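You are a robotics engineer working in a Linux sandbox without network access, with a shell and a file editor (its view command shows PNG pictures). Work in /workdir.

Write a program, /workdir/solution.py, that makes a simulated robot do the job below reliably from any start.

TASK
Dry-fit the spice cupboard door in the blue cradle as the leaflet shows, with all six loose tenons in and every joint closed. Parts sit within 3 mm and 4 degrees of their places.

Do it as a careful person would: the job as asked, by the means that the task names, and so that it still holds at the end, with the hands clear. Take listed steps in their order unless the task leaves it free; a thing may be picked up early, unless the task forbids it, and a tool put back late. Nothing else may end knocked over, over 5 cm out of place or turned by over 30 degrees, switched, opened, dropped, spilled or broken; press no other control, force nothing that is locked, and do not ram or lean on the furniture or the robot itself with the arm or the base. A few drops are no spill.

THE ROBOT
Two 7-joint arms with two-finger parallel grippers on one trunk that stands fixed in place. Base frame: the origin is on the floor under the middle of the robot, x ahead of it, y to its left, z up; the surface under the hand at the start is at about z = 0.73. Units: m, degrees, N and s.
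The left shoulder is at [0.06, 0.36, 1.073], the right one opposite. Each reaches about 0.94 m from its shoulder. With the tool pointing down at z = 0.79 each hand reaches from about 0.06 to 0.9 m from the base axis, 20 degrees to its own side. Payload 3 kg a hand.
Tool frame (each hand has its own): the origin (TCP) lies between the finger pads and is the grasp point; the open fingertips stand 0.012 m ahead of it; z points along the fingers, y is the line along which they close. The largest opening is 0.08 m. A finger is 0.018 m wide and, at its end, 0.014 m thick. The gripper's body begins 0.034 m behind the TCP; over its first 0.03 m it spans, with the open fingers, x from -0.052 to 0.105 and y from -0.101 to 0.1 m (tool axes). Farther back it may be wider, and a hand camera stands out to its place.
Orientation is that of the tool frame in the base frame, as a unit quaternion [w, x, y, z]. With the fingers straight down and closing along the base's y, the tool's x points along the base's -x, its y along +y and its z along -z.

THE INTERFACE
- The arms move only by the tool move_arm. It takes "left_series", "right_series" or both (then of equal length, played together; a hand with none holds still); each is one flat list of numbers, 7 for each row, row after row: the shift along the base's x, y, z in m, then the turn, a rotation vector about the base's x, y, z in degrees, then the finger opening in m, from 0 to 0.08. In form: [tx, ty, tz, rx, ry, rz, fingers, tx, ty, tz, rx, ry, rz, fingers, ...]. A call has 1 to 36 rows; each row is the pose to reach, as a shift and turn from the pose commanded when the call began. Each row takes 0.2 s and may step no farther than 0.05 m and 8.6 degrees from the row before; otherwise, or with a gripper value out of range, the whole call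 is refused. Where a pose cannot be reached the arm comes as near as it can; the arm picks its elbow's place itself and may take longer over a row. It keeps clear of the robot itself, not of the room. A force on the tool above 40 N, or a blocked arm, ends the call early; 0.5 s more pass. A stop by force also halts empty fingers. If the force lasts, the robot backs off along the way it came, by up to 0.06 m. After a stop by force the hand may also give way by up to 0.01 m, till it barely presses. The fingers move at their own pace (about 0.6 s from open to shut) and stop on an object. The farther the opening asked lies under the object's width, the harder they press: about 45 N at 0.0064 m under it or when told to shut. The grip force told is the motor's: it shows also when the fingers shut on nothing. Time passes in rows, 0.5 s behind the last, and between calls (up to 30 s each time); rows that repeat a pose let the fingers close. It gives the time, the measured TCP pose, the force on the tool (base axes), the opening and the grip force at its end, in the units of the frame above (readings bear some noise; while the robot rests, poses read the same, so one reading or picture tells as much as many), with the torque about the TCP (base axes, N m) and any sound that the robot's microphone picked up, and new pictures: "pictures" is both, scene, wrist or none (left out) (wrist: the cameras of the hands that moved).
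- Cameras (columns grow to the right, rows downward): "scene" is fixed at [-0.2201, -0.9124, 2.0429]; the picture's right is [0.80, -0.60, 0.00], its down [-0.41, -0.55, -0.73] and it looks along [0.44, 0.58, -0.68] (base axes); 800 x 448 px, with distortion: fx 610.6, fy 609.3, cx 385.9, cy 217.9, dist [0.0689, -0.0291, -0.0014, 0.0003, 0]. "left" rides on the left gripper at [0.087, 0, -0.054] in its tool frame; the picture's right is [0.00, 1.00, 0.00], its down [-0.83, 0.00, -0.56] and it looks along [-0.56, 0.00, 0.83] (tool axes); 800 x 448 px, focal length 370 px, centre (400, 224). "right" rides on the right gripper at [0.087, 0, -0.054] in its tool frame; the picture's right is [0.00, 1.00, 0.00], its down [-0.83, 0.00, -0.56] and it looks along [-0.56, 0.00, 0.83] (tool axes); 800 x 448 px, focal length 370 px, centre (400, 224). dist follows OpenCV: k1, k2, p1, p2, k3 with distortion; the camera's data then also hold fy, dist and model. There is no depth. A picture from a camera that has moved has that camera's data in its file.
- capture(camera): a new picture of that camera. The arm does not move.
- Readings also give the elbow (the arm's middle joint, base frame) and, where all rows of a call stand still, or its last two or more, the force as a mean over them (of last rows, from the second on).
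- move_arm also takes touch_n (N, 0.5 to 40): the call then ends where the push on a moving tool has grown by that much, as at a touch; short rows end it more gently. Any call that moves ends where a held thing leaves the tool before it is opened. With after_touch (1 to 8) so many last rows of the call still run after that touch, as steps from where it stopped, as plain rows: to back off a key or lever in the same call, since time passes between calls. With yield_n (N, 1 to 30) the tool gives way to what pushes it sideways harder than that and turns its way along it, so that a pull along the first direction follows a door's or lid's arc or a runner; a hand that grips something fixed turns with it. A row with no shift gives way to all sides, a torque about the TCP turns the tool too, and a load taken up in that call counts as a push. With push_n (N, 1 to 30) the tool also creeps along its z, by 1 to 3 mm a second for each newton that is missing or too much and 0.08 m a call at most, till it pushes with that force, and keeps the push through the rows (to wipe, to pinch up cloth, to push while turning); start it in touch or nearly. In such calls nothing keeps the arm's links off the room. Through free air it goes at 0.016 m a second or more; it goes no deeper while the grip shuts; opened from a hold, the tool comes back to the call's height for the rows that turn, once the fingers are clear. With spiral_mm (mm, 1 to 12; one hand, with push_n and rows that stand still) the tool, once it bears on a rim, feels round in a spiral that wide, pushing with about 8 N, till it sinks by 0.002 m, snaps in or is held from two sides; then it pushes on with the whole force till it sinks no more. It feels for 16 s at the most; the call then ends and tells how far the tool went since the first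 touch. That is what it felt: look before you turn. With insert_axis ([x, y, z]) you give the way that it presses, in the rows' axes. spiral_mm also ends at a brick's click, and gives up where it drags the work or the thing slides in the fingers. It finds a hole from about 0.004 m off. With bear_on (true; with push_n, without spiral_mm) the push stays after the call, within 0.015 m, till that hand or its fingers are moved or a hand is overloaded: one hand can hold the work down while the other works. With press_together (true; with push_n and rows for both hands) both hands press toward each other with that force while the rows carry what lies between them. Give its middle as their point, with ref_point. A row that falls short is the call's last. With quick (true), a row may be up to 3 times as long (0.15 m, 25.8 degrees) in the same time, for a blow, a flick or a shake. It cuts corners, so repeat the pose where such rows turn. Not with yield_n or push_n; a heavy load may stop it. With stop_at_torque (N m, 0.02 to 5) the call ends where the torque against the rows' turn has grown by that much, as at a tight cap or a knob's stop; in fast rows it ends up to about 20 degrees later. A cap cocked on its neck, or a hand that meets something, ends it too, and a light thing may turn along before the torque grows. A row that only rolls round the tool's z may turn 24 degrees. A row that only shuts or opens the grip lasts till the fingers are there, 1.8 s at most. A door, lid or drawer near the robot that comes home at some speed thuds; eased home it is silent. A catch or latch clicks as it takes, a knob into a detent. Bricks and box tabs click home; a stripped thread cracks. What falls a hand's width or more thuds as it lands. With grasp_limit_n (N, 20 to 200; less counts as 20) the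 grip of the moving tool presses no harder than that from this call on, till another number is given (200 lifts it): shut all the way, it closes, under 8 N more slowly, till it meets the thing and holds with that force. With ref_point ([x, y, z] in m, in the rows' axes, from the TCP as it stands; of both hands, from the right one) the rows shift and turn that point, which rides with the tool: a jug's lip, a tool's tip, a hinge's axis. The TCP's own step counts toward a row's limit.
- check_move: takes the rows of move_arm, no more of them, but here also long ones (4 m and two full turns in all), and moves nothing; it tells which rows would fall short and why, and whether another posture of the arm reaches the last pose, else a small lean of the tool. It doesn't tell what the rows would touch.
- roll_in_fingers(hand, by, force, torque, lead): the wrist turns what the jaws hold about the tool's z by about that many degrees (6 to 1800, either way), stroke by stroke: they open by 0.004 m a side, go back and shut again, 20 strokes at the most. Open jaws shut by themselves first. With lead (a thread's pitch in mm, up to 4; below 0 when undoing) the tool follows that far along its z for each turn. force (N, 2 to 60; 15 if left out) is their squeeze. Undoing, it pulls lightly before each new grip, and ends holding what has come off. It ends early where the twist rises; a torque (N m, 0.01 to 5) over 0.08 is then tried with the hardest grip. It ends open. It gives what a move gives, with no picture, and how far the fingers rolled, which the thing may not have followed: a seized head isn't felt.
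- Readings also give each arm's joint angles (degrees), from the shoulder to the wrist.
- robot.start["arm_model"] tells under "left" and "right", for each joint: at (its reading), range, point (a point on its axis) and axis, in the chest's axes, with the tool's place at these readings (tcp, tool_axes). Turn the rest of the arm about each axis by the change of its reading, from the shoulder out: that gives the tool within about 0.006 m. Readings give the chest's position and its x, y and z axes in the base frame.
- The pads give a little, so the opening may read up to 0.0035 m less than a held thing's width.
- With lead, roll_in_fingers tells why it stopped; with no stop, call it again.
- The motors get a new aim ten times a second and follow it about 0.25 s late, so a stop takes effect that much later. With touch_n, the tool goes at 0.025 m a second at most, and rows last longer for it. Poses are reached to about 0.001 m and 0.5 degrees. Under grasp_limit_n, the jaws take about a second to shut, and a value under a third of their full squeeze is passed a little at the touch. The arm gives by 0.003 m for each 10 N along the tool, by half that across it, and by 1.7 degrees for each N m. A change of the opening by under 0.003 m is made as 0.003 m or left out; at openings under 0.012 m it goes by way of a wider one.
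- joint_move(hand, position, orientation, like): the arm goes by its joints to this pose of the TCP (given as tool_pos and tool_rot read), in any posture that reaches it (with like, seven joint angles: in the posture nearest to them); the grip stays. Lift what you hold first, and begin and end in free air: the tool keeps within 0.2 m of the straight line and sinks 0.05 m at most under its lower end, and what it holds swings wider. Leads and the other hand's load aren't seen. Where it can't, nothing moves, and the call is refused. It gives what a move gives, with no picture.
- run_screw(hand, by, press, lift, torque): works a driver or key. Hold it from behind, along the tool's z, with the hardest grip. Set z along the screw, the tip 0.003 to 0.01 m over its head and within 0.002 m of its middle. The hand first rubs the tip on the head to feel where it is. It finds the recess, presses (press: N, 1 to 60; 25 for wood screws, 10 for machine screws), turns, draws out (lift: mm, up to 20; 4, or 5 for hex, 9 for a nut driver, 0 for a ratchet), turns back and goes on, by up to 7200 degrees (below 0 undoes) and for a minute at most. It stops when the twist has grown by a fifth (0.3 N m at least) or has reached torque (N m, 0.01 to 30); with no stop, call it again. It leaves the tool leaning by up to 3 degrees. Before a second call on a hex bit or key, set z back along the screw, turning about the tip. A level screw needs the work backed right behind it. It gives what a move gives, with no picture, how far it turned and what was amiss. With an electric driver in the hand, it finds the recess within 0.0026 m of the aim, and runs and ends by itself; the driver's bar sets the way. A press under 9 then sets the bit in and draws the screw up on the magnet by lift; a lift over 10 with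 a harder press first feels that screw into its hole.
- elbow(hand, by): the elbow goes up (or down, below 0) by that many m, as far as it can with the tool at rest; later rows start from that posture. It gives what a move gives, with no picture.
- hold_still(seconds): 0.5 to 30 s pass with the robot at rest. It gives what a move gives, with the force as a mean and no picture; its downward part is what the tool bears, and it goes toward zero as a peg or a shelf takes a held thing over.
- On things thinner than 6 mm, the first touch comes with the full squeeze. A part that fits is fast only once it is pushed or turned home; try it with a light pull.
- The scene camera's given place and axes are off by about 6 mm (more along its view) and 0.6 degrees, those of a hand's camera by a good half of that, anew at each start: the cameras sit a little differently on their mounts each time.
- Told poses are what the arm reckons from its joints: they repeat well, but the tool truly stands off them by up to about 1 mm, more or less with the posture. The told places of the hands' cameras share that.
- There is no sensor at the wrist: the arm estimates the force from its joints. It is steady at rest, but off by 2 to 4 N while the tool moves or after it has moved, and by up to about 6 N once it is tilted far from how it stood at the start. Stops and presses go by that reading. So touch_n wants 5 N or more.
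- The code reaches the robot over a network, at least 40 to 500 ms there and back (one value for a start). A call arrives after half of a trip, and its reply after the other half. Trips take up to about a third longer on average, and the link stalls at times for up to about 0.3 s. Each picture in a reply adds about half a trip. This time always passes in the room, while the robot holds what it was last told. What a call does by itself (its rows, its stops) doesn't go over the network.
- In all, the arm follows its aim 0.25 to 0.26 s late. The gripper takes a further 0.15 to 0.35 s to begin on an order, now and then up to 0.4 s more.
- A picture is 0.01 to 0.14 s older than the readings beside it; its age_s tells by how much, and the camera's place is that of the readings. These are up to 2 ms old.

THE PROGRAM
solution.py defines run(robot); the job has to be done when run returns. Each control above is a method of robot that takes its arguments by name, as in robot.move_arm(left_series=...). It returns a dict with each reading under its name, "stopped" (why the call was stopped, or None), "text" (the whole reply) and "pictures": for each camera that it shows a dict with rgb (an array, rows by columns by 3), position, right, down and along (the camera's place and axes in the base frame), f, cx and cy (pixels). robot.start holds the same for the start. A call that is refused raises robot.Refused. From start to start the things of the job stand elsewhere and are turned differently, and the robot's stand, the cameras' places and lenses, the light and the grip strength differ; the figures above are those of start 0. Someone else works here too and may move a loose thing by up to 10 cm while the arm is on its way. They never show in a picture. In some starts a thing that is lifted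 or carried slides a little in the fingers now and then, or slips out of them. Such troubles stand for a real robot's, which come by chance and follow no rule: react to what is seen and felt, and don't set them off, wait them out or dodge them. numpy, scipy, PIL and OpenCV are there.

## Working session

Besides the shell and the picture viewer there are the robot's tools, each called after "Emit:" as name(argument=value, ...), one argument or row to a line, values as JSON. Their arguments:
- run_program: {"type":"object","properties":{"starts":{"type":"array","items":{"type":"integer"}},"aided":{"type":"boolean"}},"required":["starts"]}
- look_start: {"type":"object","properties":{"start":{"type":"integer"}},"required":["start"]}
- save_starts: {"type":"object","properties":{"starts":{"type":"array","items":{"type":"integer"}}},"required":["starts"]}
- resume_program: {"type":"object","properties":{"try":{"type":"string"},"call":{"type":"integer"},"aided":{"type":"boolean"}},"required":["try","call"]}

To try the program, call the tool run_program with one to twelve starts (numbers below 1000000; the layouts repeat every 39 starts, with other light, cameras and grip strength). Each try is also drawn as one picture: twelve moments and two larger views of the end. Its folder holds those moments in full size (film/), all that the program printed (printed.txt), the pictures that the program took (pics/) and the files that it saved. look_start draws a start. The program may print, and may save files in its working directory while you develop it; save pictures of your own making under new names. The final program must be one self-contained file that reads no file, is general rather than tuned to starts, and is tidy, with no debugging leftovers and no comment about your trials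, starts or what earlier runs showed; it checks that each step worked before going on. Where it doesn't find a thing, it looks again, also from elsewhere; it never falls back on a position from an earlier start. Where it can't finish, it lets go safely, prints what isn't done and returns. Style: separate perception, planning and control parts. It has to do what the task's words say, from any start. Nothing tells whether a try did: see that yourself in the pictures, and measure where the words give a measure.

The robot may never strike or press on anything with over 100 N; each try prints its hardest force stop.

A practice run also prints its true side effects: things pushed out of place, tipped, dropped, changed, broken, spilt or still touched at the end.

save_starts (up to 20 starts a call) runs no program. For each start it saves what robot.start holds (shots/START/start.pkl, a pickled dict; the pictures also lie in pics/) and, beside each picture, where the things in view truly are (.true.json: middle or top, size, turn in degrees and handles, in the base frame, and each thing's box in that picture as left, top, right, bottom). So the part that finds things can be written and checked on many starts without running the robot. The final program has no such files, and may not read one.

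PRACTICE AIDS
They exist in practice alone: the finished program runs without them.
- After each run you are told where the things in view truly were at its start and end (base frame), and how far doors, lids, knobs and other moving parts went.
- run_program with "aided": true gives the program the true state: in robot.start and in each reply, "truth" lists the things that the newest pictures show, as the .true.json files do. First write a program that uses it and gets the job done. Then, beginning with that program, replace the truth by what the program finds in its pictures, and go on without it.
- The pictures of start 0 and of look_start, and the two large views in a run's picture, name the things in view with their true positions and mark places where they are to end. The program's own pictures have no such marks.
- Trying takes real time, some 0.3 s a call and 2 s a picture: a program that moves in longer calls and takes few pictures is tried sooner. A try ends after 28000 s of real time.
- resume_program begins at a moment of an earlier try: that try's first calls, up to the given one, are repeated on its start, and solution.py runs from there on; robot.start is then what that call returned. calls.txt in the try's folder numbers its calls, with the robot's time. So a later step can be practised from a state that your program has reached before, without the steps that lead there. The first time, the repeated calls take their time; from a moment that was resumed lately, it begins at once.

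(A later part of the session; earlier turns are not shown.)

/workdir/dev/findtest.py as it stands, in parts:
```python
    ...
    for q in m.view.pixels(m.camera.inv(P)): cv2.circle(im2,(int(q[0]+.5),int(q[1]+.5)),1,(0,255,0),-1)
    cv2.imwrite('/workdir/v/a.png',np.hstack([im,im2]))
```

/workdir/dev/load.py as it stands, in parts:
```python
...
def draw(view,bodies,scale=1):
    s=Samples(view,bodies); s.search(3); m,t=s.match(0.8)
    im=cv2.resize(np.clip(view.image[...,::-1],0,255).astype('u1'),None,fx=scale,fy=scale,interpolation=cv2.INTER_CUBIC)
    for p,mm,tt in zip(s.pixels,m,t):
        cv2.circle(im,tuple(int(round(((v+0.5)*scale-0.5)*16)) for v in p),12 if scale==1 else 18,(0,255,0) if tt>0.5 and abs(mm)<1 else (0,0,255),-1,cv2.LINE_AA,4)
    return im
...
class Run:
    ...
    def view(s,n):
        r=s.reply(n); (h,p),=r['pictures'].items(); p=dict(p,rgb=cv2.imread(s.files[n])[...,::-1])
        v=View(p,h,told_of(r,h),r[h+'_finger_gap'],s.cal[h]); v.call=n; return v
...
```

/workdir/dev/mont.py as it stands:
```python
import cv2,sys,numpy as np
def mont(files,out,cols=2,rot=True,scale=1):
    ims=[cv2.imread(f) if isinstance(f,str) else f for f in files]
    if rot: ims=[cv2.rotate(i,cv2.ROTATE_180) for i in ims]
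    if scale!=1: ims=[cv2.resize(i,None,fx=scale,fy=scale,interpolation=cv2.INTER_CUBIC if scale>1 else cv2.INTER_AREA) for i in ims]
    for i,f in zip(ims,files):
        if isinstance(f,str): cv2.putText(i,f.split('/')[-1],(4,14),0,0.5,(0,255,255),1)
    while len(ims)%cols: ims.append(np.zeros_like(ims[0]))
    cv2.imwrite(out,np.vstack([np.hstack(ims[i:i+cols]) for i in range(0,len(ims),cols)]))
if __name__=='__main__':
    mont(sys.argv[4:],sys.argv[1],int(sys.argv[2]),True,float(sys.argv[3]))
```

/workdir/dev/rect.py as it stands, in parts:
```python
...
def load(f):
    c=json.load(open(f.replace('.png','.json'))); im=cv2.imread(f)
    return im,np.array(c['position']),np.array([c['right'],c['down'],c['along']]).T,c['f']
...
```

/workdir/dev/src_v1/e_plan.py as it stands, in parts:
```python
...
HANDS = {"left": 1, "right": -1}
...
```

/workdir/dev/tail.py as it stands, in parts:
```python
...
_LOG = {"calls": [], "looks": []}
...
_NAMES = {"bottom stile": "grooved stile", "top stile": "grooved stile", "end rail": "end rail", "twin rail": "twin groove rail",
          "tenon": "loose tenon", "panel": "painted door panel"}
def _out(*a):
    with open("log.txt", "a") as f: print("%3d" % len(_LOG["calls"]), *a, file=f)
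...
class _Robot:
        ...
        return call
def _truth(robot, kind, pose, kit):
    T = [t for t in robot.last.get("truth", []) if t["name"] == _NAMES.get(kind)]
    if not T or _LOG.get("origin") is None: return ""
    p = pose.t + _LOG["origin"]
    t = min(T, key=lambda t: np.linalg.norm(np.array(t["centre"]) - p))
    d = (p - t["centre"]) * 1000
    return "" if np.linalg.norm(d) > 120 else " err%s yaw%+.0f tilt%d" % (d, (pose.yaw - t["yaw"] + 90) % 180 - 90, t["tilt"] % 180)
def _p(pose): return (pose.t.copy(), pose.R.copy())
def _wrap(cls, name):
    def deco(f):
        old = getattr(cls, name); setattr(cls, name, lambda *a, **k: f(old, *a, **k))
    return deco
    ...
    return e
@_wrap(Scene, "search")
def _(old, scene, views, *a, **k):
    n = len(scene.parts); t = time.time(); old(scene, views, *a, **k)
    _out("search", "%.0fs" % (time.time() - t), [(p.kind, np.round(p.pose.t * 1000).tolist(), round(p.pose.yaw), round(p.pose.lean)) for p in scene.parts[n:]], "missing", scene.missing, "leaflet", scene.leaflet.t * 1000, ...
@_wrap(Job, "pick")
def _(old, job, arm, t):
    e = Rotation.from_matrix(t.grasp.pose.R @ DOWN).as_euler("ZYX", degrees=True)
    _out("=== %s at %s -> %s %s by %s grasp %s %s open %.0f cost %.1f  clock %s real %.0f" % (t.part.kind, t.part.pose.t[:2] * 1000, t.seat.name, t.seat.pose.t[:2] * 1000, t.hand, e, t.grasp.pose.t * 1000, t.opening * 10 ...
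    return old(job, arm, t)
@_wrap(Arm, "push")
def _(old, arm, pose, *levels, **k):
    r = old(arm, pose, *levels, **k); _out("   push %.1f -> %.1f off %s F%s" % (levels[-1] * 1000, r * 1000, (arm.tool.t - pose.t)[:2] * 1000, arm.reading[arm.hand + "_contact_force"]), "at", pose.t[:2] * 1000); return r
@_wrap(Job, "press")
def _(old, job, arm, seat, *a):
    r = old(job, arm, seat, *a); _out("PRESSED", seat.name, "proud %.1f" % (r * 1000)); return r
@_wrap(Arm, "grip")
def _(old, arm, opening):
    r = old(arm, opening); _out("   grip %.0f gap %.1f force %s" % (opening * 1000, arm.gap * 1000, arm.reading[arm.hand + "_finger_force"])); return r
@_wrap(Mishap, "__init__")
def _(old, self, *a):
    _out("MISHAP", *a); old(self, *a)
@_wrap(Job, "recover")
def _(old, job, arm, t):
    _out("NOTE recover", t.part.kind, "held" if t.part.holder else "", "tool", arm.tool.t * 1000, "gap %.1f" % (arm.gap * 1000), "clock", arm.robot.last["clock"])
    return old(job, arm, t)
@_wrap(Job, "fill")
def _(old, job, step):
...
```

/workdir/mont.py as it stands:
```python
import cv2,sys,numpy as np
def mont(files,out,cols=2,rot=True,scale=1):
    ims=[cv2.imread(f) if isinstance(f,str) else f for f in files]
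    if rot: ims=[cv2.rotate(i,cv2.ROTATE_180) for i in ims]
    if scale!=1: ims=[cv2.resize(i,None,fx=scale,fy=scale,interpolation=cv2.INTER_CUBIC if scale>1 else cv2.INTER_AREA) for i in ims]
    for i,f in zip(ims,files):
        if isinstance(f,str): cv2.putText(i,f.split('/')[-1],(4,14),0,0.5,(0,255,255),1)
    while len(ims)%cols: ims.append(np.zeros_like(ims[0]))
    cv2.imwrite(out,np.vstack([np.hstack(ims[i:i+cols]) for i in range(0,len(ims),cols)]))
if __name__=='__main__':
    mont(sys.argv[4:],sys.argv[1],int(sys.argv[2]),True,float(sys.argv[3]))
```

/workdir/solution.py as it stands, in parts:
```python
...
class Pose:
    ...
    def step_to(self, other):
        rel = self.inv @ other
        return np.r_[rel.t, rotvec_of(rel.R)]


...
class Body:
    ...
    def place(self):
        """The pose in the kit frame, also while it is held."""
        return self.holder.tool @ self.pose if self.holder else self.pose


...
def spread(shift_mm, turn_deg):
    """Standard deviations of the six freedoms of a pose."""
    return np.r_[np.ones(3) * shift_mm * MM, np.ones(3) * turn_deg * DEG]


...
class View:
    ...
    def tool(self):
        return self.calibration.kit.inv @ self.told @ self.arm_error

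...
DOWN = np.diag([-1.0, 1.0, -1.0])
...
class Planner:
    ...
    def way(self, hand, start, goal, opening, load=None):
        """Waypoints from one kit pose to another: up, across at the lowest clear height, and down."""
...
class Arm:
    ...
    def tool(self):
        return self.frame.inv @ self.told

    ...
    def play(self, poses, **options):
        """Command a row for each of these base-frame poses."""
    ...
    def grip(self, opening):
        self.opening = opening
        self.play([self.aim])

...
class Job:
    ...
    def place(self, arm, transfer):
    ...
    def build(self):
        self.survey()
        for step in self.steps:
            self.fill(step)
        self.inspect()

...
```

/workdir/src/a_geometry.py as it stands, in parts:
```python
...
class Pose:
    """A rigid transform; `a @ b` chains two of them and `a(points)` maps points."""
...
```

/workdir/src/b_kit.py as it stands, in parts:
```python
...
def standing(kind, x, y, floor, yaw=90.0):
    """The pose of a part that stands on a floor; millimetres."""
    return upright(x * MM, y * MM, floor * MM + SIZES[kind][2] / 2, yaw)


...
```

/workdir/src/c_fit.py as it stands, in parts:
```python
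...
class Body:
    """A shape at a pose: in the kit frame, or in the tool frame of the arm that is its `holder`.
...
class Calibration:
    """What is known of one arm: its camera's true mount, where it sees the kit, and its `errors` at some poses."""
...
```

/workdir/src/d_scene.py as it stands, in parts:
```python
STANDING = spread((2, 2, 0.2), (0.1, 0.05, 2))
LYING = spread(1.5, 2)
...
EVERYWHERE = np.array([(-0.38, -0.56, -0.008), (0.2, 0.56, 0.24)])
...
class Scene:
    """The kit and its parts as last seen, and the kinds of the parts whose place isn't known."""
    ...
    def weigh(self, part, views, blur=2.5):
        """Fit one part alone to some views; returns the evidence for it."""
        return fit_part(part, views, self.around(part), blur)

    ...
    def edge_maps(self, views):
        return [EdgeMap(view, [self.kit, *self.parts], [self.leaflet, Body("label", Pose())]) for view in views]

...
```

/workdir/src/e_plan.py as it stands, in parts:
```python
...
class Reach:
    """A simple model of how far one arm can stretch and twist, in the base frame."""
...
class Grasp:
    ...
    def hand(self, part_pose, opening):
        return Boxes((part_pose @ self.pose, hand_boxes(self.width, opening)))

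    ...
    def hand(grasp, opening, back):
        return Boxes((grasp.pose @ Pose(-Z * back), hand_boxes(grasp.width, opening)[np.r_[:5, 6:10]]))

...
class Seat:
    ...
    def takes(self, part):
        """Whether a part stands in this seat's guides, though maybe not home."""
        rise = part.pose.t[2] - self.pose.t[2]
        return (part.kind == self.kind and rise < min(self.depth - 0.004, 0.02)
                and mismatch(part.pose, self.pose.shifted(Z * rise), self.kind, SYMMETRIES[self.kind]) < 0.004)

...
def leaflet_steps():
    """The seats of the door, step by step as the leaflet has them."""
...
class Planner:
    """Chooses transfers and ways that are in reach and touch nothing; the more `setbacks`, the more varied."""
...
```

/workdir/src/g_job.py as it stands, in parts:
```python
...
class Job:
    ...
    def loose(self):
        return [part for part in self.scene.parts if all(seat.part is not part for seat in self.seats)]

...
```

```bash
cd /workdir && python3 - <<'EOF'
s=open('dev/tail.py').read()
a=s.index('@_wrap(Scene, "search")')
b=s.index('@_wrap(Arm, "push")')
s=s[:a]+'''@_wrap(Scene, "search")
def _(old, scene, views, *a, **k):
    n = len(scene.parts); t = time.time(); want = list(scene.missing)
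    _LOG.setdefault("searches", []).append({"calls": [v.call for v in views], "errors": [_p(v.arm_error) for v in views], "parts": [(p.kind, _p(p.pose), p.play) for p in scene.parts], "missing": want, "args": a[:1], "leaflet": _p(scene.leaflet.pose)})
    old(scene, views, *a, **k)
    if want: _out("search", len(views), "views %.0fs" % (time.time() - t), [(p.kind, np.round(p.pose.t * 1000).tolist(), round(p.pose.yaw), round(p.pose.lean), _truth(_ROBOT[0], p.kind, p.pose, None, True)) for p in scene.parts[n:]], "missing", scene.missing)
@_wrap(Job, "pick")
def _(old, job, arm, t):
    e = Rotation.from_matrix((t.part.pose @ t.grasp.pose).R @ DOWN).as_euler("ZYX", degrees=True)
    _out("=== %s at %s -> %s %s by %s tool %s grasp %s open %.0f cost %.1f  clock %s real %.0f" % (t.part.kind, t.part.pose.t * 1000, t.seat.name, t.seat.pose.t * 1000, t.hand, e, t.grasp.pose.t * 1000, t.opening * 1000, t.cost, arm.robot.last["clock"], time.time() - _T0))
    return old(job, arm, t)
@_wrap(Job, "hand_over")
def _(old, job, arm, t):
    _out("NOTE hand over", t.part.kind, "to", t.onward.seat.name, "at", t.seat.pose.t * 1000, "axes", (t.seat.pose @ t.grasp.pose).R[:, 2], (t.seat.pose @ t.onward.grasp.pose).R[:, 2])
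    return old(job, arm, t)
@_wrap(Scene, "catch")
def _(old, scene, part, view, *a):
    before = part.pose; e = old(scene, part, view, *a)
    _out("   catch", part.kind, "%d/%.2f" % (e.points, e.share), "moved", before.step_to(part.pose) / spread(1, 1), _truth(_ROBOT[0], part.kind, part.place, None)); return e
@_wrap(Planner, "next_transfer")
def _(old, pl, seats, loose):
    t0 = time.time(); t = old(pl, seats, loose)
    if t is None or time.time() - t0 > 8: _out("NOTE planning %.0fs" % (time.time() - t0), "none" if t is None else "")
    _LOG.setdefault("plans", []).append({"call": len(_LOG["calls"]), "parts": [(p.kind, _p(p.pose), p.play, p in loose) for p in pl.scene.parts], "seats": [s.name for s in seats], "kits": {h: _p(c.kit) for h, c in pl.calibrations.items()}, "leaflet": _p(pl.scene.leaflet.pose)})
    return t
'''+s[b:]
a=s.index('@_wrap(Job, "recover")')
s=s[:a]+'''@_wrap(Impasse, "__init__")
def _(old, self, *a):
    _out("NOTE impasse", *a); old(self, *a)
@_wrap(Job, "recover")
def _(old, job):
    t = job.transfer
    _out("NOTE recover", t and t.part.kind, "held" if t and t.part.holder else "", [(a.hand[0], (a.tool.t * 1000).round(), round(a.gap * 1000, 1)) for a in job.arms.values() if not a.parked], "clock", _ROBOT[0].last["clock"])
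    return old(job)
_ROBOT = []
_DROPS = {}
#DROPS#
_PICKS = [0]
@_wrap(Job, "travel")
def _(old, job, arm, goal, load=None):
    if load and _DROPS:
        _PICKS[0] += 1
        key = (load.kind, sum(1 for s in job.seats if s.part))
        share = _DROPS.pop(key, None) or _DROPS.pop(key[1], None)
        if share:
            arm.frame = arm.calibration.kit
            rows = arm.rows(job.planner.way(arm.hand, arm.tool, goal, max(arm.opening, arm.gap), load), 0.035)
            share = share if share < 1 else np.random.default_rng(int(abs(_ROBOT[0].start["left_tool_pos"][0]) * 1e6) + _PICKS[0]).uniform(0.1, 0.7)
            n = max(int(len(rows) * share), 1)
            arm.play(rows[:n]); _out("NOTE test drop", load.kind, "at", load.place.t * 1000)
            arm.grip(arm.gap + 0.012); arm.grip(0); arm.play(rows[n:]); return
    return old(job, arm, goal, load)
_run = run
def run(robot):
    try:
        _ROBOT.append(_Robot(robot)); _run(_ROBOT[0])
    except Exception:
        traceback.print_exc(); _out(traceback.format_exc())
    finally:
        _out("end real %.0f" % (time.time() - _T0), "clock", _ROBOT[0].last["clock"]); pickle.dump(_LOG, open("log.pkl", "wb"))
'''
s=s.replace('''def _truth(robot, kind, pose, kit):
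    T = [t for t in robot.last.get("truth", []) if t["name"] == _NAMES.get(kind)]''','''def _truth(robot, kind, pose, kit, ever=False):
    T = [t for t in (_SEEN if ever else robot.last.get("truth", [])) if t["name"] == _NAMES.get(kind)]''')
open('dev/tail.py','w').write(s)
EOF
cat > build.sh <<'EOF'
#!/bin/bash
# ./build.sh final | ./build.sh ['{drops}']
cd /workdir
if [ "$1" = final ]; then cat src/*.py > solution.py; else cat src/*.py dev/tail.py | sed "s/^#DROPS#/_DROPS = ${1:-dict()}/" > solution.py; fi
python3 -c "import ast;ast.parse(open('solution.py').read())" && wc -l solution.py
EOF
./build.sh; python3 -m pyflakes solution.py 2>&1 | head; ls runs | tail -5; df -h /workdir | tail -1
```

```text
2318 solution.py
python3.13: No module named pyflakes
014_start114
014_start115
014_start116
014_start118
015_start0
/dev/vda        252G  2.9G   79G   4% /
```

Emit:
run_program(
  starts=[119,120],
  aided=true,
)

```text
start 119: the program ran to its end; ended at 1322 s after 800 calls; force stops 0; side effects: none; picture: runs/016_start119/film.png
truly, at the start (base frame, m): grooved stile middle [0.545, 0.06, 0.765], turned -90.0 degrees; grooved stile middle [0.615, 0.06, 0.765], turned -90.0 degrees; end rail middle [0.686, 0.424, 0.801], turned -158.0 degrees; twin groove rail middle [0.795, 0.385, 0.801], turned -144.0 degrees; end rail middle [0.551, 0.406, 0.801], turned 89.0 degrees; painted door panel middle [0.722, -0.23, 0.812], turned -90.0 degrees; painted door panel middle [0.782, -0.23, 0.812], turned -90.0 degrees; loose tenon middle [0.555, -0.185, 0.763], turned -90.0 degrees; loose tenon middle [0.555, -0.232, 0.763], turned -90.0 degrees; loose tenon middle [0.555, -0.279, 0.763], turned -90.0 degrees; loose tenon middle [0.61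, -0.185, 0.763], turned -90.0 degrees; loose tenon middle [0.61, -0.232, 0.763], turned -90.0 degrees; loose tenon middle [0.61, -0.279, 0.763], turned -90.0 degrees; door cradle middle [0.735, 0.06, 0.757], turned -90.0 degrees; door kit board middle [0.675, 0.06, 0.75], turned -90.0 degrees; electric cross screwdriver middle [0.929, -0.167, 0.889], turned -90.0 degrees
truly, at the end (base frame, m): grooved stile middle [0.735, 0.06, 0.773], turned -90.0 degrees; grooved stile middle [0.814, 0.303, 0.761], turned -90.0 degrees; end rail middle [0.736, 0.201, 0.858], turned -90.0 degrees; twin groove rail middle [0.736, 0.06, 0.858], turned 90.0 degrees; end rail middle [0.735, -0.081, 0.858], turned 91.0 degrees; painted door panel middle [0.736, 0.131, 0.857], turned -90.0 degrees; painted door panel middle [0.735, -0.01, 0.857], turned -90.0 degrees; loose tenon middle [0.736, 0.201, 0.92], turned -90.0 degrees; loose tenon middle [0.736, 0.06, 0.919], turned -90.0 degrees; loose tenon middle [0.735, -0.081, 0.92], turned -90.0 degrees
truly, parts that move: way bar (green end pushed in: it drives in; red: o slides from -5 (shut) to 5 (open) mm: 5 at the start, 5 to 5 on the way, 5 at the end
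Trying anew: the top stile doesn't go home.
Trying anew: the top stile doesn't go into its place.
Trying anew: the top stile doesn't go into its place.
Trying anew: the top stile doesn't go into its place.
Trying anew: the top stile doesn't go into its place.
Trying anew: the top stile doesn't go into its place.
Trying anew: the top stile doesn't go into its place.
Not done: the top stile keeps going wrong; the top stile isn't fitted.

start 120: the program ran to its end; ended at 633 s after 323 calls; force stops 0; side effects: none; picture: runs/016_start120/film.png
truly, at the start (base frame, m): grooved stile middle [0.445, 0.16, 0.765], turned -90.0 degrees; grooved stile middle [0.515, 0.16, 0.765], turned -90.0 degrees; end rail middle [0.563, 0.518, 0.801], turned -111.0 degrees; twin groove rail middle [0.412, 0.399, 0.801], turned 130.0 degrees; end rail middle [0.747, 0.259, 0.801], turned -66.0 degrees; painted door panel middle [0.622, -0.13, 0.812], turned -90.0 degrees; painted door panel middle [0.682, -0.13, 0.812], turned -90.0 degrees; loose tenon middle [0.455, -0.085, 0.763], turned -90.0 degrees; loose tenon middle [0.455, -0.132, 0.763], turned -90.0 degrees; loose tenon middle [0.455, -0.179, 0.763], turned -90.0 degrees; loose tenon middle [0.51, -0.085, 0.763], turned -90.0 degrees; loose tenon middle [0.51, -0.132, 0.763], turned -90.0 degrees; loose tenon middle [0.51, -0.179, 0.763], turned -90.0 degrees; electric cross screwdriver middle [0.829, -0.067, 0.889], turned -90.0 degrees; cross screwdriver middle [0.83, -0.151, 0.831], turned -90.0 degrees; way bar (green end pushed in: it drives in; red: o middle [0.824, -0.067, 0.838], slid to 0.005 (shut -0.005, open 0.005)
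truly, at the end (base frame, m): grooved stile middle [0.635, 0.16, 0.773], turned -90.0 degrees; grooved stile middle [0.515, 0.16, 0.765], turned -90.0 degrees; end rail middle [0.635, 0.018, 0.858], turned 90.0 degrees; twin groove rail middle [0.636, 0.159, 0.858], turned 89.0 degrees; end rail middle [0.636, 0.3, 0.858], turned -91.0 degrees; painted door panel middle [0.635, 0.228, 0.857], turned -90.0 degrees; painted door panel middle [0.635, 0.09, 0.857], turned -90.0 degrees; loose tenon middle [0.608, -0.009, 0.77], turned -117.0 degrees; loose tenon middle [0.635, 0.3, 0.92], turned -91.0 degrees; loose tenon middle [0.635, 0.158, 0.92], turned -91.0 degrees
truly, parts that move: way bar (green end pushed in: it drives in; red: o slides from -5 (shut) to 5 (open) mm: 5 at the start, 5 to 5 on the way, 5 at the end; electric cross screwdriver shaft turns from 0 (shut) to 360 (open) degrees: 0 at the start, 0 to 0 on the way, 0 at the end
Trying anew: the left arm was stopped: stopped in row 13 (left hand): the held thing left the tool; the commanded pose is now the measured one.
Not done: there is no way to get the upper right tenon into place; the upper right tenon isn't fitted; the top stile isn't fitted.
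```

```bash
cd /workdir && grep -n "=== top" runs/016_start119/log.txt | head -3; awk '/=== top/{c++} c>=1&&c<=2' runs/016_start119/log.txt | sed -E 's/ +/ /g' | cut -c1-190 | head -90
```

```text
307:349 === top stile at [-120.3   -0.2   26.9] -> top stile [  0.    0.  204.5] by left tool [-90.   -0.   -0.1] grasp [0.  0.  8.5] open 42 cost 0.0  clock 604.0 real 872
353:408 === top stile at [ -0.5 -35.2 204.3] -> top stile [  0.    0.  204.5] by left tool [-90.1 -10.   -0.1] grasp [0.  0.  9.9] open 42 cost 0.8  clock 693.1 real 1018
445:473 === top stile at [ 79.4 205.2  22.8] -> top stile [  0.    0.  204.5] by left tool [-90. -10.   0.] grasp [0.  0.  9.9] open 42 cost 2.1  clock 802.7 real 1227
349 === top stile at [-120.3 -0.2 26.9] -> top stile [ 0. 0. 204.5] by left tool [-90. -0. -0.1] grasp [0. 0. 8.5] open 42 cost 0.0 clock 604.0 real 872
351 look l tcp[-120. -0.2 79.7] arm[-0.2 -0.3 0.4] kit 258/0.71
 top stile 216/1.00 at[-120.2 -0.2 26.9] moved[-0. -0.1 -0. -0. 0. 0.1] err[-0.2 -0.2 0.9] yaw+0 tilt0
353 look l tcp[-120.2 0.6 35.6] arm[ 0.6 -0.5 0.7] kit 155/0.70
 top stile 218/1.00 at[-120.4 -0.2 26.7] moved[ 0. 0.2 -0.2 -0. 0. -0.1] err[-0.4 -0.2 0.7] yaw-0 tilt0
355 grip 0 gap 19.9 force 42.2
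358 look l tcp[ -0.2 -0. 258.2] arm[ 0.3 0.4 -1.2] kit 395/0.99
 HELD top stile 216/1.00 at[ -0.2 -0.2 249.1] moved[-0. -0.1 -0.2 0. -0.1 0. ] err[-0.2 -1.2 2.1] yaw-0 tilt0
360 look r tcp[-239.9 -168.7 402.5] arm[-0.4 -0.4 0.3] kit 781/0.87
 HELD top stile 220/0.76 at[ -0.7 0.3 247.9] moved[ 0.6 0.4 -1.4 -0.4 -0.1 0. ] err[-0.7 -0.7 0.9] yaw-0 tilt0
 low: panel(0,-72) 21/0.33
362 look l tcp[ -0.4 -1.3 239. ] arm[ 0.5 0.3 -1.5] kit 393/0.98
 HELD top stile 216/1.00 at[ -0.4 -1.5 229.9] moved[-0. -0.1 -0.2 0. -0.1 -0. ] err[ 0.6 -0.5 1.9] yaw-0 tilt179
363 look r tcp[-240.3 -168.9 402.1] arm[ 0.1 -0.3 0.5] kit 781/0.87
 SLID HELD top stile 212/0.80 at[ -0.9 -1. 228.2] moved[ 0.5 0.5 -1.8 -0.4 -0.2 -0. ] err[0.1 0. 0.2] yaw-0 tilt179
 low: panel(0,-73) 22/0.36
364 push 8.0 -> 7.9 off [-0.1 0.2] F[0.1, 0.0, -0.4] at [ 0. -0.9]
365 push -3.0 -> 1.0 off [-0.1 0.1] F[0.7, 0.7, 5.1] at [ 0. -0.9]
366 push -5.9 -> 0.9 off [-0.3 0.1] F[0.5, -0.2, 10.4] at [ 0. -0.9]
367 push 0.4 -> 1.0 off [0.1 0.1] F[0.8, 0.0, 2.0] at [ 0. -0.9]
368 grip 32 gap 31.9 force 0.0
370 grip 0 gap 0.0 force 32.3
371 push -3.0 -> 2.0 off [0. 0.2] F[0.5, 2.3, 9.3] at [-0.4 -1.2]
372 push -8.3 -> 1.9 off [-0.5 0.3] F[0.4, 0.4, 17.1] at [-0.4 -1.2]
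373 push -11.2 -> 1.8 off [-1.3 0.3] F[1.5, -0.9, 21.4] at [-0.4 -1.2]
374 push -12.8 -> 1.7 off [-1.4 0.4] F[1.6, 0.5, 23.1] at [-0.4 -1.2]
375 push -13.9 -> 1.7 off [-1.7 0.4] F[1.1, -0.5, 25.1] at [-0.4 -1.2]
376 push 1.2 -> 1.7 off [0. 0.5] F[0.6, 1.4, 2.6] at [-0.4 -1.2]
377 PRESSED top stile proud 1.7
379 push -3.0 -> 1.8 off [-0.2 -0.1] F[-0.4, -0.1, 9.5] at [-0.4 4.8]
380 push -10.1 -> 1.8 off [-1.3 0. ] F[0.7, -1.8, 21.1] at [-0.4 4.8]
381 push -13.7 -> 1.7 off [-1.2 0. ] F[0.6, -2.2, 24.9] at [-0.4 4.8]
382 push -16.1 -> 1.7 off [-1.3 0.1] F[0.6, -2.0, 30.2] at [-0.4 4.8]
383 push 1.2 -> 1.7 off [0. 0.] F[0.0, -0.8, 2.4] at [-0.4 4.8]
384 PRESSED top stile proud 1.7
386 push -3.0 -> 1.7 off [-0.4 0.5] F[0.5, 0.2, 5.7] at [-0.4 -7.2]
387 push -10.9 -> 1.7 off [-1.1 0.5] F[1.1, -0.5, 19.3] at [-0.4 -7.2]
388 push -14.8 -> 1.7 off [-1.3 0.5] F[1.6, -1.5, 26.3] at [-0.4 -7.2]
389 push -16.5 -> 1.7 off [-1.6 0.5] F[1.9, -1.9, 30.0] at [-0.4 -7.2]
390 push 1.2 -> 1.7 off [-0.5 0.5] F[-0.1, 0.2, 0.4] at [-0.4 -7.2]
391 PRESSED top stile proud 1.7
391 MISHAP the top stile doesn't go home
391 NOTE recover top stile [('l', array([ -0., -7., 257.]), 0.0), ('r', array([-240., -169., 402.]), 40.0)] clock 662.1
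392 grip 12 gap 12.0 force 0.1
394 grip 52 gap 52.0 force 0.0
408 search 6 views 7s [('top stile', [-1.0, -35.0, 204.0], 90, 0, ' err[ -0.5 -35.2 -0.7] yaw-0 tilt0')] missing []
408 === top stile at [ -0.5 -35.2 204.3] -> top stile [ 0. 0. 204.5] by left tool [-90.1 -10. -0.1] grasp [0. 0. 9.9] open 42 cost 0.8 clock 693.1 real 1018
411 look l tcp[ -0.1 -35.7 259.5] arm[-0.6 0.3 -0.6] kit 675/0.93
 top stile 218/0.97 at[ -0.3 -35.2 205.5] moved[-0. -0.2 1.2 0.1 -0.1 -0.1] err[ -0.3 -35.2 0.5] yaw-0 tilt0
413 grip 0 gap 19.9 force 41.8
416 look l tcp[ 0.4 -0.7 259.7] arm[-0.2 0.7 -0.9] kit 380/0.98
 HELD top stile 224/1.00 at[ 0.4 -0.7 250.1] moved[-0. -0. 0.4 0. 0.1 0. ] err[ 0.4 -34.7 2.1] yaw+0 tilt0
418 look r tcp[-210.4 -148.2 384.5] arm[ 0.3 -0.6 0.4] kit 712/0.87
 HELD top stile 241/0.63 at[ 0.8 -3.2 248.4] moved[-2.5 -0.4 -1.3 -0.9 0.7 -0.7] err[ 0.8 -37.2 0.4] yaw-1 tilt0
 low: panel(0,-73) 25/0.36
420 look l tcp[ -0.1 1.7 239.5] arm[ 0.1 0.8 -0.8] kit 387/0.97
 HELD top stile 209/1.00 at[ -0.1 1.7 229.9] moved[-0. -0.1 0.3 0. 0. 0. ] err[ 0.9 -34.3 0.9] yaw-0 tilt179
421 look r tcp[-210.5 -148.3 384.5] arm[ 0.4 -0.6 0.3] kit 713/0.88
 HELD top stile 228/0.64 at[ 0.3 -1.4 228.1] moved[-3.2 -0.5 -1.4 -0.5 0.1 0. ] err[ 1.3 -37.4 -0.9] yaw-0 tilt179
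 low: panel(0,-73) 25/0.48
422 push 8.0 -> 16.9 off [1.1 0.4] F[-0.2, -0.6, 13.6] at [-1. 2.8]
423 push 26.0 -> 26.8 off [-0.2 -0.1] F[1.3, -0.6, -2.9] at [-1. 2.8]
424 look l tcp[ -0.9 2.8 242.6] arm[-0. 1.1 -0.7] kit 383/0.97
 HELD top stile 225/1.00 at[ -1. 2.7 233. ] moved[-0. -0.1 0.4 0. -0.1 0. ] err[ 1. -34.3 2. ] yaw+0 tilt179
425 look r tcp[-210.5 -148.3 384.5] arm[ 0.5 -0.6 0.2] kit 712/0.86
 HELD top stile 237/0.67 at[ -1.1 -2.3 231.6] moved[-5. 0. -1. -0.5 -0.6 1. ] err[ 0.9 -39.3 0.6] yaw+1 tilt179
 low: panel(0,-73) 24/0.29
426 push 8.0 -> 17.3 off [ 0.9 -0. ] F[-0.2, -1.6, 12.8] at [-1. 5.]
427 push 26.0 -> 26.0 off [-0.2 -0.2] F[0.8, 0.7, -3.7] at [-1. 5.]
428 look l tcp[ -1.4 5.2 242. ] arm[-0. 0.7 -0.8] kit 368/0.98
 HELD top stile 218/1.00 at[ -1.4 5. 232.5] moved[ 0. -0.1 0.4 0. -0.7 0. ] err[ 0.6 -35. 1.5] yaw-0 tilt0
429 look r tcp[-210.6 -148.3 384.5] arm[ 0.5 -0.7 0.2] kit 713/0.87
 SLID HELD top stile 235/0.62 at[ -0.1 -1.9 230.1] moved[-6.9 -1.5 -2.1 -0.8 0.4 -1.7] err[ 1.9 -41.9 -0.9] yaw-2 tilt0
 low: panel(0,-73) 25/0.32
430 push 8.0 -> 18.0 off [1.7 0.1] F[-1.5, 0.9, 15.1] at [-1.6 6.1]
431 push 26.0 -> 25.6 off [ 0.4 -0.1] F[0.3, 0.5, -2.5] at [-1.6 6.1]
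432 look l tcp[ -1.2 6.4 242.7] arm[ 0.1 1.1 -0.8] kit 384/0.98
 HELD top stile 223/1.00 at[ -1.3 6.4 233.1] moved[-0. -0.1 0.3 0. -0.7 -0. ] err[ 1.7 -34.6 1.1] yaw-0 tilt179
433 look r tcp[-210.6 -148.3 384.6] arm[ 0.5 -0.7 0.1] kit 712/0.87
 HELD top stile 224/0.66 at[ -2.7 11.3 232.6] moved[ 5. 1.1 -0.2 -1. -1.3 1.1] err[ 0.3 -29.7 0.6] yaw+1 tilt179
 low: panel(0,-73) 25/0.40
434 push 8.0 -> 20.1 off [ 0.8 -0. ] F[-1.2, -0.7, 17.4] at [ 0.4 -3.6]
435 push 26.0 -> 25.5 off [-0.5 0.5] F[0.5, -0.3, -3.8] at [ 0.4 -3.6]
436 look l tcp[ 0.4 -3.2 241. ] arm[ 0.1 0.9 -0.8] kit 359/0.98
 HELD top stile 219/1.00 at[ 0.2 -3.6 231.5] moved[ 0. -0.1 0.4 0. -1. 0. ] err[ 0.2 -34.6 1.5] yaw-0 tilt179
437 look r tcp[-210.5 -148.3 384.5] arm[ 0.5 -0.6 0.2] kit 712/0.88
 HELD top stile 236/0.65 at[ 0.8 -2.3 229.7] moved[ 1.3 -0.7 -1.3 -0.6 -1.9 1.7] err[ 0.8 -33.3 -0.3] yaw+1 tilt179
 low: panel(0,-73) 25/0.32
438 push 8.0 -> 18.2 off [1.7 0.6] F[-1.4, -0.9, 16.1] at [-2.1 -1.8]
439 push 26.0 -> 26.3 off [0.1 0.1] F[1.2, 0.1, -3.2] at [-2.1 -1.8]
```

```bash
cd /workdir && awk '/MISHAP/{c++} c>=1' runs/016_start120/log.txt | sed -E 's/ +/ /g' | cut -c1-220 | head -40
```

```text
103 MISHAP the left arm was stopped: stopped in row 13 (left hand): the held thing left the tool; the commanded pose is now the measured one
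103 NOTE recover tenon held [('l', array([ -3., -144., 132.]), 0.0)] clock 217.9
104 grip 12 gap 12.0 force 0.0
108 truth new: loose tenon [ -27. -169. 31.] -118.0 25
120 search 7 views 6s [('tenon', [-27.0, -169.0, 31.0], -118, 25, ' err[-0.2 -0.3 0.3] yaw+0 tilt25')] missing []
120 === tenon at [-125. -339.3 24. ] -> lower right tenon [ 0. -141. 56.] by left tool [-89.9 0.1 -0.2] grasp [ 0. 0. 15.7] open 30 cost 0.5 clock 249.4 real 300
123 look l tcp[-124.7 -339.1 85.1] arm[-0. -0.5 -0.1] kit 734/0.87
 tenon 20/1.00 at[-125. -292.1 24. ] moved[-0. 0. 0. -0.1 -0. -0.1] err[ 0. -0.1 0. ] yaw+0 tilt0
 tenon 24/0.96 at[-125.1 -339.5 24.1] moved[-0.1 0.1 0. -0.1 -0. -0.1] err[-0.1 -0.5 0.1] yaw-0 tilt0
125 grip 0 gap 7.3 force 44.5
128 look l tcp[ 0.5 -140.7 117.2] arm[ 0. -0.2 0. ] kit 980/0.73
 HELD tenon 80/0.86 at[ 0.6 -141.1 101.7] moved[ 0.2 0. -0.1 -0. 0. 0. ] err[-0.4 -0.1 -0.3] yaw+0 tilt1
 tenon 48/1.00 at[ -27.1 -168.7 31.8] moved[-0.5 -0.3 0.4 -0.1 0.8 -0.1] err[-0.1 0.3 0.8] yaw+0 tilt25
130 look l tcp[ 0.4 -141.3 97.2] arm[-0.2 0.1 -0.1] kit 934/0.82
 HELD tenon 78/0.78 at[ 0.4 -141.5 81.7] moved[ 0.2 0.1 -0.1 0. -0. 0. ] err[ 0.4 -0.5 -0.3] yaw+0 tilt1
 tenon 41/0.95 at[ -27.1 -168.8 31.8] moved[0. 0. 0. 0.1 0. 0.1] err[-0.1 0.2 0.8] yaw+0 tilt25
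131 push 14.5 -> 19.5 off [0.4 0.5] F[-2.1, 3.1, 10.0] at [ 0.4 -141. ]
132 push 28.0 -> 27.9 off [-0.1 0.2] F[-0.9, 0.8, -1.5] at [ 0.4 -141. ]
133 look l tcp[ 0.3 -140.5 99.3] arm[0.1 0.1 0.1] kit 954/0.77
 HELD tenon 74/0.78 at[ 0.2 -140.8 83.9] moved[ 0.1 0.2 -0. 0.2 -0.1 -0.1] err[ 0.2 -0.8 -0.1] yaw+0 tilt1
 tenon 43/1.00 at[ -27.1 -168.7 31.8] moved[-0. -0. -0. -0. 0. 0.1] err[-0.1 0.3 0.8] yaw+0 tilt25
134 push 14.5 -> 14.2 off [0.2 0.8] F[0.0, 0.4, 0.7] at [ -0. -141.]
135 push 2.0 -> 5.7 off [ 0.5 -0.2] F[-1.8, 1.5, 7.4] at [ -0. -141.]
136 push 4.7 -> 5.7 off [ 0.3 -0.1] F[0.5, -0.7, 3.3] at [ -0. -141.]
137 grip 20 gap 20.3 force 0.0
139 grip 0 gap 0.0 force 33.0
140 push -3.0 -> 3.2 off [0.9 0.2] F[-0.5, 0.2, 11.2] at [ 0.4 -141. ]
141 push -9.1 -> -0.5 off [0.2 0. ] F[-0.1, 1.0, 16.5] at [ 0.4 -141. ]
142 push -13.6 -> -0.6 off [0.2 0. ] F[-0.8, 1.4, 24.2] at [ 0.4 -141. ]
143 push -15.7 -> -0.6 off [ 0.4 -0.1] F[-1.9, 2.1, 28.0] at [ 0.4 -141. ]
144 push -16.7 -> -0.6 off [ 0.6 -0.1] F[-2.5, 2.7, 30.2] at [ 0.4 -141. ]
145 push -1.1 -> -0.3 off [ 0.5 -0.2] F[-1.0, 0.6, 3.6] at [ 0.4 -141. ]
146 PRESSED lower right tenon proud -0.6
148 look l tcp[ -0.4 -140.8 125.8] arm[-0.3 -0.3 -0.1] kit 985/0.76
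 tenon 15/1.00 at[ 0.3 -141.4 56. ] moved[ 0. 0.1 0. -0.4 0. 0. ] err[0.3 0.6 0. ] yaw+0 tilt1
 tenon 45/1.00 at[ -27.1 -168.7 31.8] moved[-0. 0. 0. -0. 0.1 -0. ] err[-0.1 0.3 0.8] yaw+0 tilt25
148 === end rail at [112.3 100.2 63.2] -> left rail [ 0. 141. 119.5] by left tool [-65.8 -0. 0.1] grasp [ 0. 0. 48.5] open 42 cost 0.0 clock 304.0 real 369
150 look l tcp[112.1 100. 157.2] arm[-0.3 -0. -0.4] kit 540/0.65
 end rail 198/0.97 at[112.3 98.9 63.4] moved[ 1.2 -0.5 0.3 0. 0. -0.5] err[ 0.3 -0.1 1.4] yaw-0 tilt0
152 look l tcp[112.6 98.8 111.8] arm[-0.7 -0.2 -0.4] kit 335/0.84
```

```bash
cd /workdir && for f in runs/*/log.txt; do awk -v f=$f '/===/{n++; last=$0} /left the tool/ && /MISHAP/{print f, n, substr(last,1,90)}' $f; done | sed -E 's/ +/ /g'; for d in runs/*; do [ -f $d/log.txt ] || grep -l "left the tool" $d/printed.txt 2>/dev/null; done; ls runs | wc -l; cat dev/plantest.py | head -30
```

```text
runs/012_start39/log.txt 1 27 === bottom stile at [-190. -0.] -> bottom stile [0. 0.] by left grasp [180. 0. 0
runs/012_start97/log.txt 4 101 === tenon at [-125.1 -292.1] -> lower right tenon [ 0. -141.] by left grasp [180. -1
runs/013_start104/log.txt 5 116 === end rail at [-108. 338.4] -> left rail [ 0. 141.] by left grasp [0. 0. 0.] [ 0.
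runs/013_start104/log.txt 8 183 === twin rail at [-205.1 285.4] -> middle rail [0. 0.] by left grasp [180. 0. 0.]
runs/014_start110/log.txt 4 86 === tenon at [-180.2 -339.4] -> lower right tenon [ 0. -141.] by left grasp [180. 
runs/014_start112/log.txt 15 369 === top stile at [-120.3 -0.3] -> top stile [0. 0.] by right grasp [0. 0. 0.] [-40. 
runs/014_start112/log.txt 16 389 === top stile at [-120. -1.2] -> top stile [0. 0.] by right grasp [0. 0. 0.] [-40. 
runs/014_start116/log.txt 4 96 === tenon at [-180.2 -339.5] -> lower right tenon [ 0. -141.] by left grasp [180. -1
runs/014_start118/log.txt 2 51 === twin rail at [ 78.1 132.3] -> a free spot [-80. 360.] by left grasp [180. -10. 0
runs/014_start118/log.txt 4 87 === tenon at [-180. -245.] -> lower left tenon [ 0. 141.] by left grasp [180. 0. 
runs/014_start118/log.txt 7 173 === tenon at [-180.2 -339.4] -> lower right tenon [ 0. -141.] by right grasp [ 0. 20
runs/016_start120/log.txt 4 97 === tenon at [-180.1 -292.1 24. ] -> lower right tenon [ 0. -141. 56.] by left t
34
exec(open('/workdir/dev/load.py').read())
def layout(s):
    org,T=truth_of(s); st=start_of(s); sc=Scene(); sc.missing=[]
    for t in T:
        p=upright(*(np.array(t.get('centre',[0,0,0]))-org),t.get('yaw',0))
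        if 'rail' in t['name']: sc.parts.append(Body(KIND[t['name']],p,STANDING))
        if t['name']=='grooved stile' and t['tilt']<90: [b for b in sc.parts if b.kind=='bottom stile'][0].pose=p
    L=pickle.load(open('/workdir/dev/leaflets.pkl','rb'))[s]
    if 0<L[0][1]: sc.leaflet.pose=Pose(*L)@LEAFLET_LEAN
    cal={h:Calibration(Pose()) for h in HANDS}
    for c in cal.values(): c.kit=Pose(org)
    return org,sc,Planner(sc,{h:Reach(st,h) for h in HANDS},cal)
def simulate(org,sc,pl):
    loose=list(sc.parts); out=[]; ok=True; extra=0
    for step in leaflet_steps():
        for n in range(10):
            seats=[x for x in step if x.part is None]
            if not seats: break
            t=pl.next_transfer(seats,loose)
            if t is None: out.append('FAIL '+seats[0].name); return False,out,extra
            g=t.grasp.pose; e=Rotation.from_matrix(g.R@DOWN).as_euler('ZYX',degrees=True)
            tag=t.hand[0].upper()+('e' if t.grasp.width>0.03 else '')+('%+d'%round(e[1]) if abs(e[1])>1 else '')+('@%d'%round(g.t[0]*1000) if abs(g.t[0])>0.001 else '')+('~' if abs(t.grasp.approach.t[1])>1e-3 else '')+('n' if t.opening-t.grasp.width<0.02 else '')
            if t.seat in step: t.seat.part=t.part; loose.remove(t.part)
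            else: tag='[%s %s>(%d,%d)]'%(tag,t.part.kind[:3],*(t.seat.pose.t[:2]*1000)); extra+=1
            t.part.pose=t.seat.pose; out.append(tag)
        else: out.append('LOOP'); return False,out,extra
        out.append('|')
    return True,out,extra
if __name__=='__main__':
  for s in map(int,sys.argv[1:]) if len(sys.argv)>1 else range(39):
```

```bash
cd /workdir && grep -h "PRESSED" runs/01[346]*/log.txt | awk '{n=$3" "$4; if($5=="tenon") n=$3" tenon"; if($4=="rail"||$4=="panel") n=$4; a[n]=a[n]" "$NF} END{for(k in a) print k":"a[k]}' | cut -c1-420; grep -h "^ *[0-9]* look . tcp" runs/016_start1{19,20}/log.txt | sed -E 's/[][]/ /g' | awk '{z=int($7/50)*50; k=$3" "z; s[k]+=$11; q[k]+=$11*$11; n[k]++} END{for(k in s) printf "%s n=%d mean %.2f sd %.2f\n",k,n[k],s[k]/n[k],sqrt(q[k]/n[k]-(s[k]/n[k])^2)}' | sort -k1,1 -k2,2n
```

```text
top stile: 1.0 -0.6 -0.5 -0.4 0.9 -0.5 -0.3 -0.8 12.0 11.3 12.2 1.4 1.2 -0.7 -0.5 -0.9 1.1 -0.4 -0.5 -0.9 1.0 -0.7 -0.5 -0.6 1.7 1.7 1.7
upper tenon: 0.1 0.1 0.1 -0.3 0.6 0.4 -0.0 0.3 -0.6 0.1 0.5 2.4 -0.5 0.1 0.1 -0.1 0.1 0.7 -0.4 -0.2 -0.5 -0.2 -0.3 -0.1 0.3 0.2 0.3 0.3 -0.4 0.3 0.1 -0.4 0.4 0.4 0.3 0.5 0.5
rail: 1.3 1.4 1.2 1.0 0.6 0.3 0.4 0.3 0.5 0.3 0.2 0.4 -0.3 0.4 0.4 0.5 1.2 1.0 0.7 -0.1 -0.0 -0.3 0.7 -0.1 1.0 0.4 0.4 0.9 -0.1 0.6 0.5 0.7 0.1 0.9 0.4 -0.8 0.4 0.7 -0.1 1.0 0.8 0.5 0.7 0.9 0.2 0.6 -0.0 0.9 0.1 0.5 0.1 0.9 0.6 -0.4 0.5 0.1 0.9
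bottom stile: -0.1 -0.0 -0.3 -0.4 -0.2 0.0 0.1 -0.1 -0.3 -0.2 -0.0 -0.5 0.1 -0.0 -0.1 -0.2 -0.0 -0.0 -0.4
panel: 0.4 1.2 1.1 1.1 11.9 14.2 11.1 0.6 0.5 0.4 0.5 15.3 15.2 1.4 1.0 0.7 1.1 0.7 0.9 0.8 1.0 1.1 1.4 0.4 0.7 1.1 0.4 1.1 0.8 1.0 1.6 1.6 1.3 0.9 0.7
lower tenon: -0.4 -0.2 -0.8 -1.0 -0.8 -0.9 -0.8 -0.8 -0.8 -0.4 -0.5 -0.8 -1.4 -0.7 -0.8 -0.3 -0.4 -0.9 -0.6 -0.7 -0.3 -0.5 -1.2 -0.7 -0.5 -0.7 -0.8 -0.8 -0.7 -0.8 -0.5 -0.3 -0.5 -0.9 -0.6 -0.9 -0.5 -0.7 -0.8 -0.8 -0.5 -0.6 -0.9 -0.7 -1.0 -0.6 -0.6 -0.7 -0.7 -0.5 -0.6
l 0 n=14 mean 0.61 sd 0.27
l 50 n=40 mean 0.25 sd 0.38
l 100 n=17 mean 0.24 sd 0.33
l 150 n=13 mean -0.12 sd 0.42
l 200 n=81 mean 2.01 sd 3.35
l 250 n=10 mean 0.57 sd 2.52
l 300 n=2 mean -0.65 sd 0.15
l 350 n=4 mean 0.20 sd 0.10
l 400 n=2 mean 0.40 sd 0.00
r 50 n=3 mean 0.43 sd 0.46
r 100 n=3 mean 0.43 sd 0.09
r 150 n=3 mean 0.93 sd 0.50
r 200 n=7 mean -0.61 sd 0.32
r 250 n=2 mean -0.80 sd 0.30
r 300 n=6 mean -1.38 sd 0.69
r 350 n=22 mean 0.17 sd 0.11
r 400 n=48 mean 0.34 sd 0.31
```

```bash
cd /workdir && cat >> dev/load.py <<'EOF'
def replay_search(run,i):
    s=run.log['searches'][i]; sc=Scene(); sc.parts=[Body(k,Pose(*p),play) for k,p,play in s['parts']]; sc.missing=list(s['missing']); sc.leaflet.pose=Pose(*s['leaflet'])
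    def views(s):
        out=[run.view(n) for n in s['calls']]
        for v,e in zip(out,s['errors']): v.arm_error=Pose(*e)
        return out
    if i:
        s0=run.log['searches'][1 if run.log['searches'][1]['calls']==run.log['searches'][0]['calls'] and i>1 else 0]; sc0=Scene(); sc0.leaflet.pose=sc.leaflet.pose
        sc0.parts=[Body(k,Pose(*p),play) for k,p,play in run.log['plans'][0]['parts'] and [x[:3] for x in run.log['plans'][0]['parts']]]; sc.first_maps=sc0.edge_maps(views(s0))
    return sc,views(s),(s['args'] or [EVERYWHERE])[0]
def replay_plan(run,i):
    p=run.log['plans'][i]; sc=Scene(); sc.missing=[]; sc.leaflet.pose=Pose(*p['leaflet']); sc.parts=[]; loose=[]
    for k,pose,play,l in p['parts']:
        play=next((x for x in (STANDING,LYING) if np.array_equal(x,play)),play); sc.parts.append(Body(k,Pose(*pose),play))
        if l: loose.append(sc.parts[-1])
    cal={h:Calibration(Pose()) for h in HANDS}
    for h in HANDS: cal[h].kit=Pose(*p['kits'][h])
    steps=leaflet_steps(); allseats=[s for st in steps for s in st]
    for s in allseats: s.part=next((b for b in sc.parts if b not in loose and s.takes(b)),None)
    return sc,Planner(sc,{h:Reach(run.log['start'],h) for h in HANDS},cal),[s for s in allseats if s.name in p['seats']],loose
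EOF
cat > /tmp/t1.py <<'EOF'
exec(open('/workdir/dev/load.py').read())
r=Run('016_start119'); print([(i,s['calls'][:1],s['missing']) for i,s in enumerate(r.log['searches'])][:5])
i=[i for i,s in enumerate(r.log['searches']) if s['missing']==['top stile']][0]
sc,views,region=replay_search(r,i)
for y in (0,-35):
    b=Body('top stile',standing('top stile',0,y,182),LYING); e=sc.weigh(b,views,4); e=sc.weigh(b,views); print(y,b.pose.t*1000,e.points,e.share,e.weight)
b=Body('top stile',standing('top stile',0,0,182),LYING)
cv2.imwrite('/workdir/v/a.png',mont([cv2.resize(draw(v,[b]),None,fx=.6,fy=.6) for v in views],3))
EOF
python3 /tmp/t1.py
```

```text
[(0, [5], ['end rail', 'end rail', 'twin rail']), (1, [398], ['top stile'])]
0 [ -0.47  -0.   204.28] 2510 0.7163346613545817 543.0
-35 [ -0.54 -35.   204.25] 2507 0.7167929796569605 543.5Traceback (most recent call last):
  File "/tmp/t1.py", line 8, in <module>
    cv2.imwrite('/workdir/v/a.png',mont([cv2.resize(draw(v,[b]),None,fx=.6,fy=.6) for v in views],3))
                                   ~~~~^^^^^^^^^^^^^^^^^^^^^^^^^^^^^^^^^^^^^^^^^^^^^^^^^^^^^^^^^^^^^
  File "/workdir/dev/mont.py", line 9, in mont
    cv2.imwrite(out,np.vstack([np.hstack(ims[i:i+cols]) for i in range(0,len(ims),cols)]))
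    ~~~~~~~~~~~^^^^^^^^^^^^^^^^^^^^^^^^^^^^^^^^^^^^^^^^^^^^^^^^^^^^^^^^^^^^^^^^^^^^^^^^^^^
cv2.error: OpenCV(4.12.0) :-1: error: (-5:Bad argument) in function 'imwrite'
> Overload resolution failed:
>  - Expected 'filename' to be a str or path-like object
>  - Expected 'filename' to be a str or path-like object
```

```bash
cd /workdir && cat dev/mont.py; sed -i 's|^cv2.imwrite.*|mont([cv2.resize(draw(v,[b]),None,fx=.6,fy=.6) for v in views],"/workdir/v/a.png",3)|' /tmp/t1.py; python3 /tmp/t1.py
```

```text
import cv2,sys,numpy as np
def mont(files,out,cols=2,rot=True,scale=1):
    ims=[cv2.imread(f) if isinstance(f,str) else f for f in files]
    if rot: ims=[cv2.rotate(i,cv2.ROTATE_180) for i in ims]
    if scale!=1: ims=[cv2.resize(i,None,fx=scale,fy=scale,interpolation=cv2.INTER_CUBIC if scale>1 else cv2.INTER_AREA) for i in ims]
    for i,f in zip(ims,files):
        if isinstance(f,str): cv2.putText(i,f.split('/')[-1],(4,14),0,0.5,(0,255,255),1)
    while len(ims)%cols: ims.append(np.zeros_like(ims[0]))
    cv2.imwrite(out,np.vstack([np.hstack(ims[i:i+cols]) for i in range(0,len(ims),cols)]))
if __name__=='__main__':
    mont(sys.argv[4:],sys.argv[1],int(sys.argv[2]),True,float(sys.argv[3]))
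[(0, [5], ['end rail', 'end rail', 'twin rail']), (1, [398], ['top stile'])]
0 [ -0.47  -0.   204.28] 2510 0.7163346613545817 543.0
-35 [ -0.54 -35.   204.25] 2507 0.7167929796569605 543.5
```

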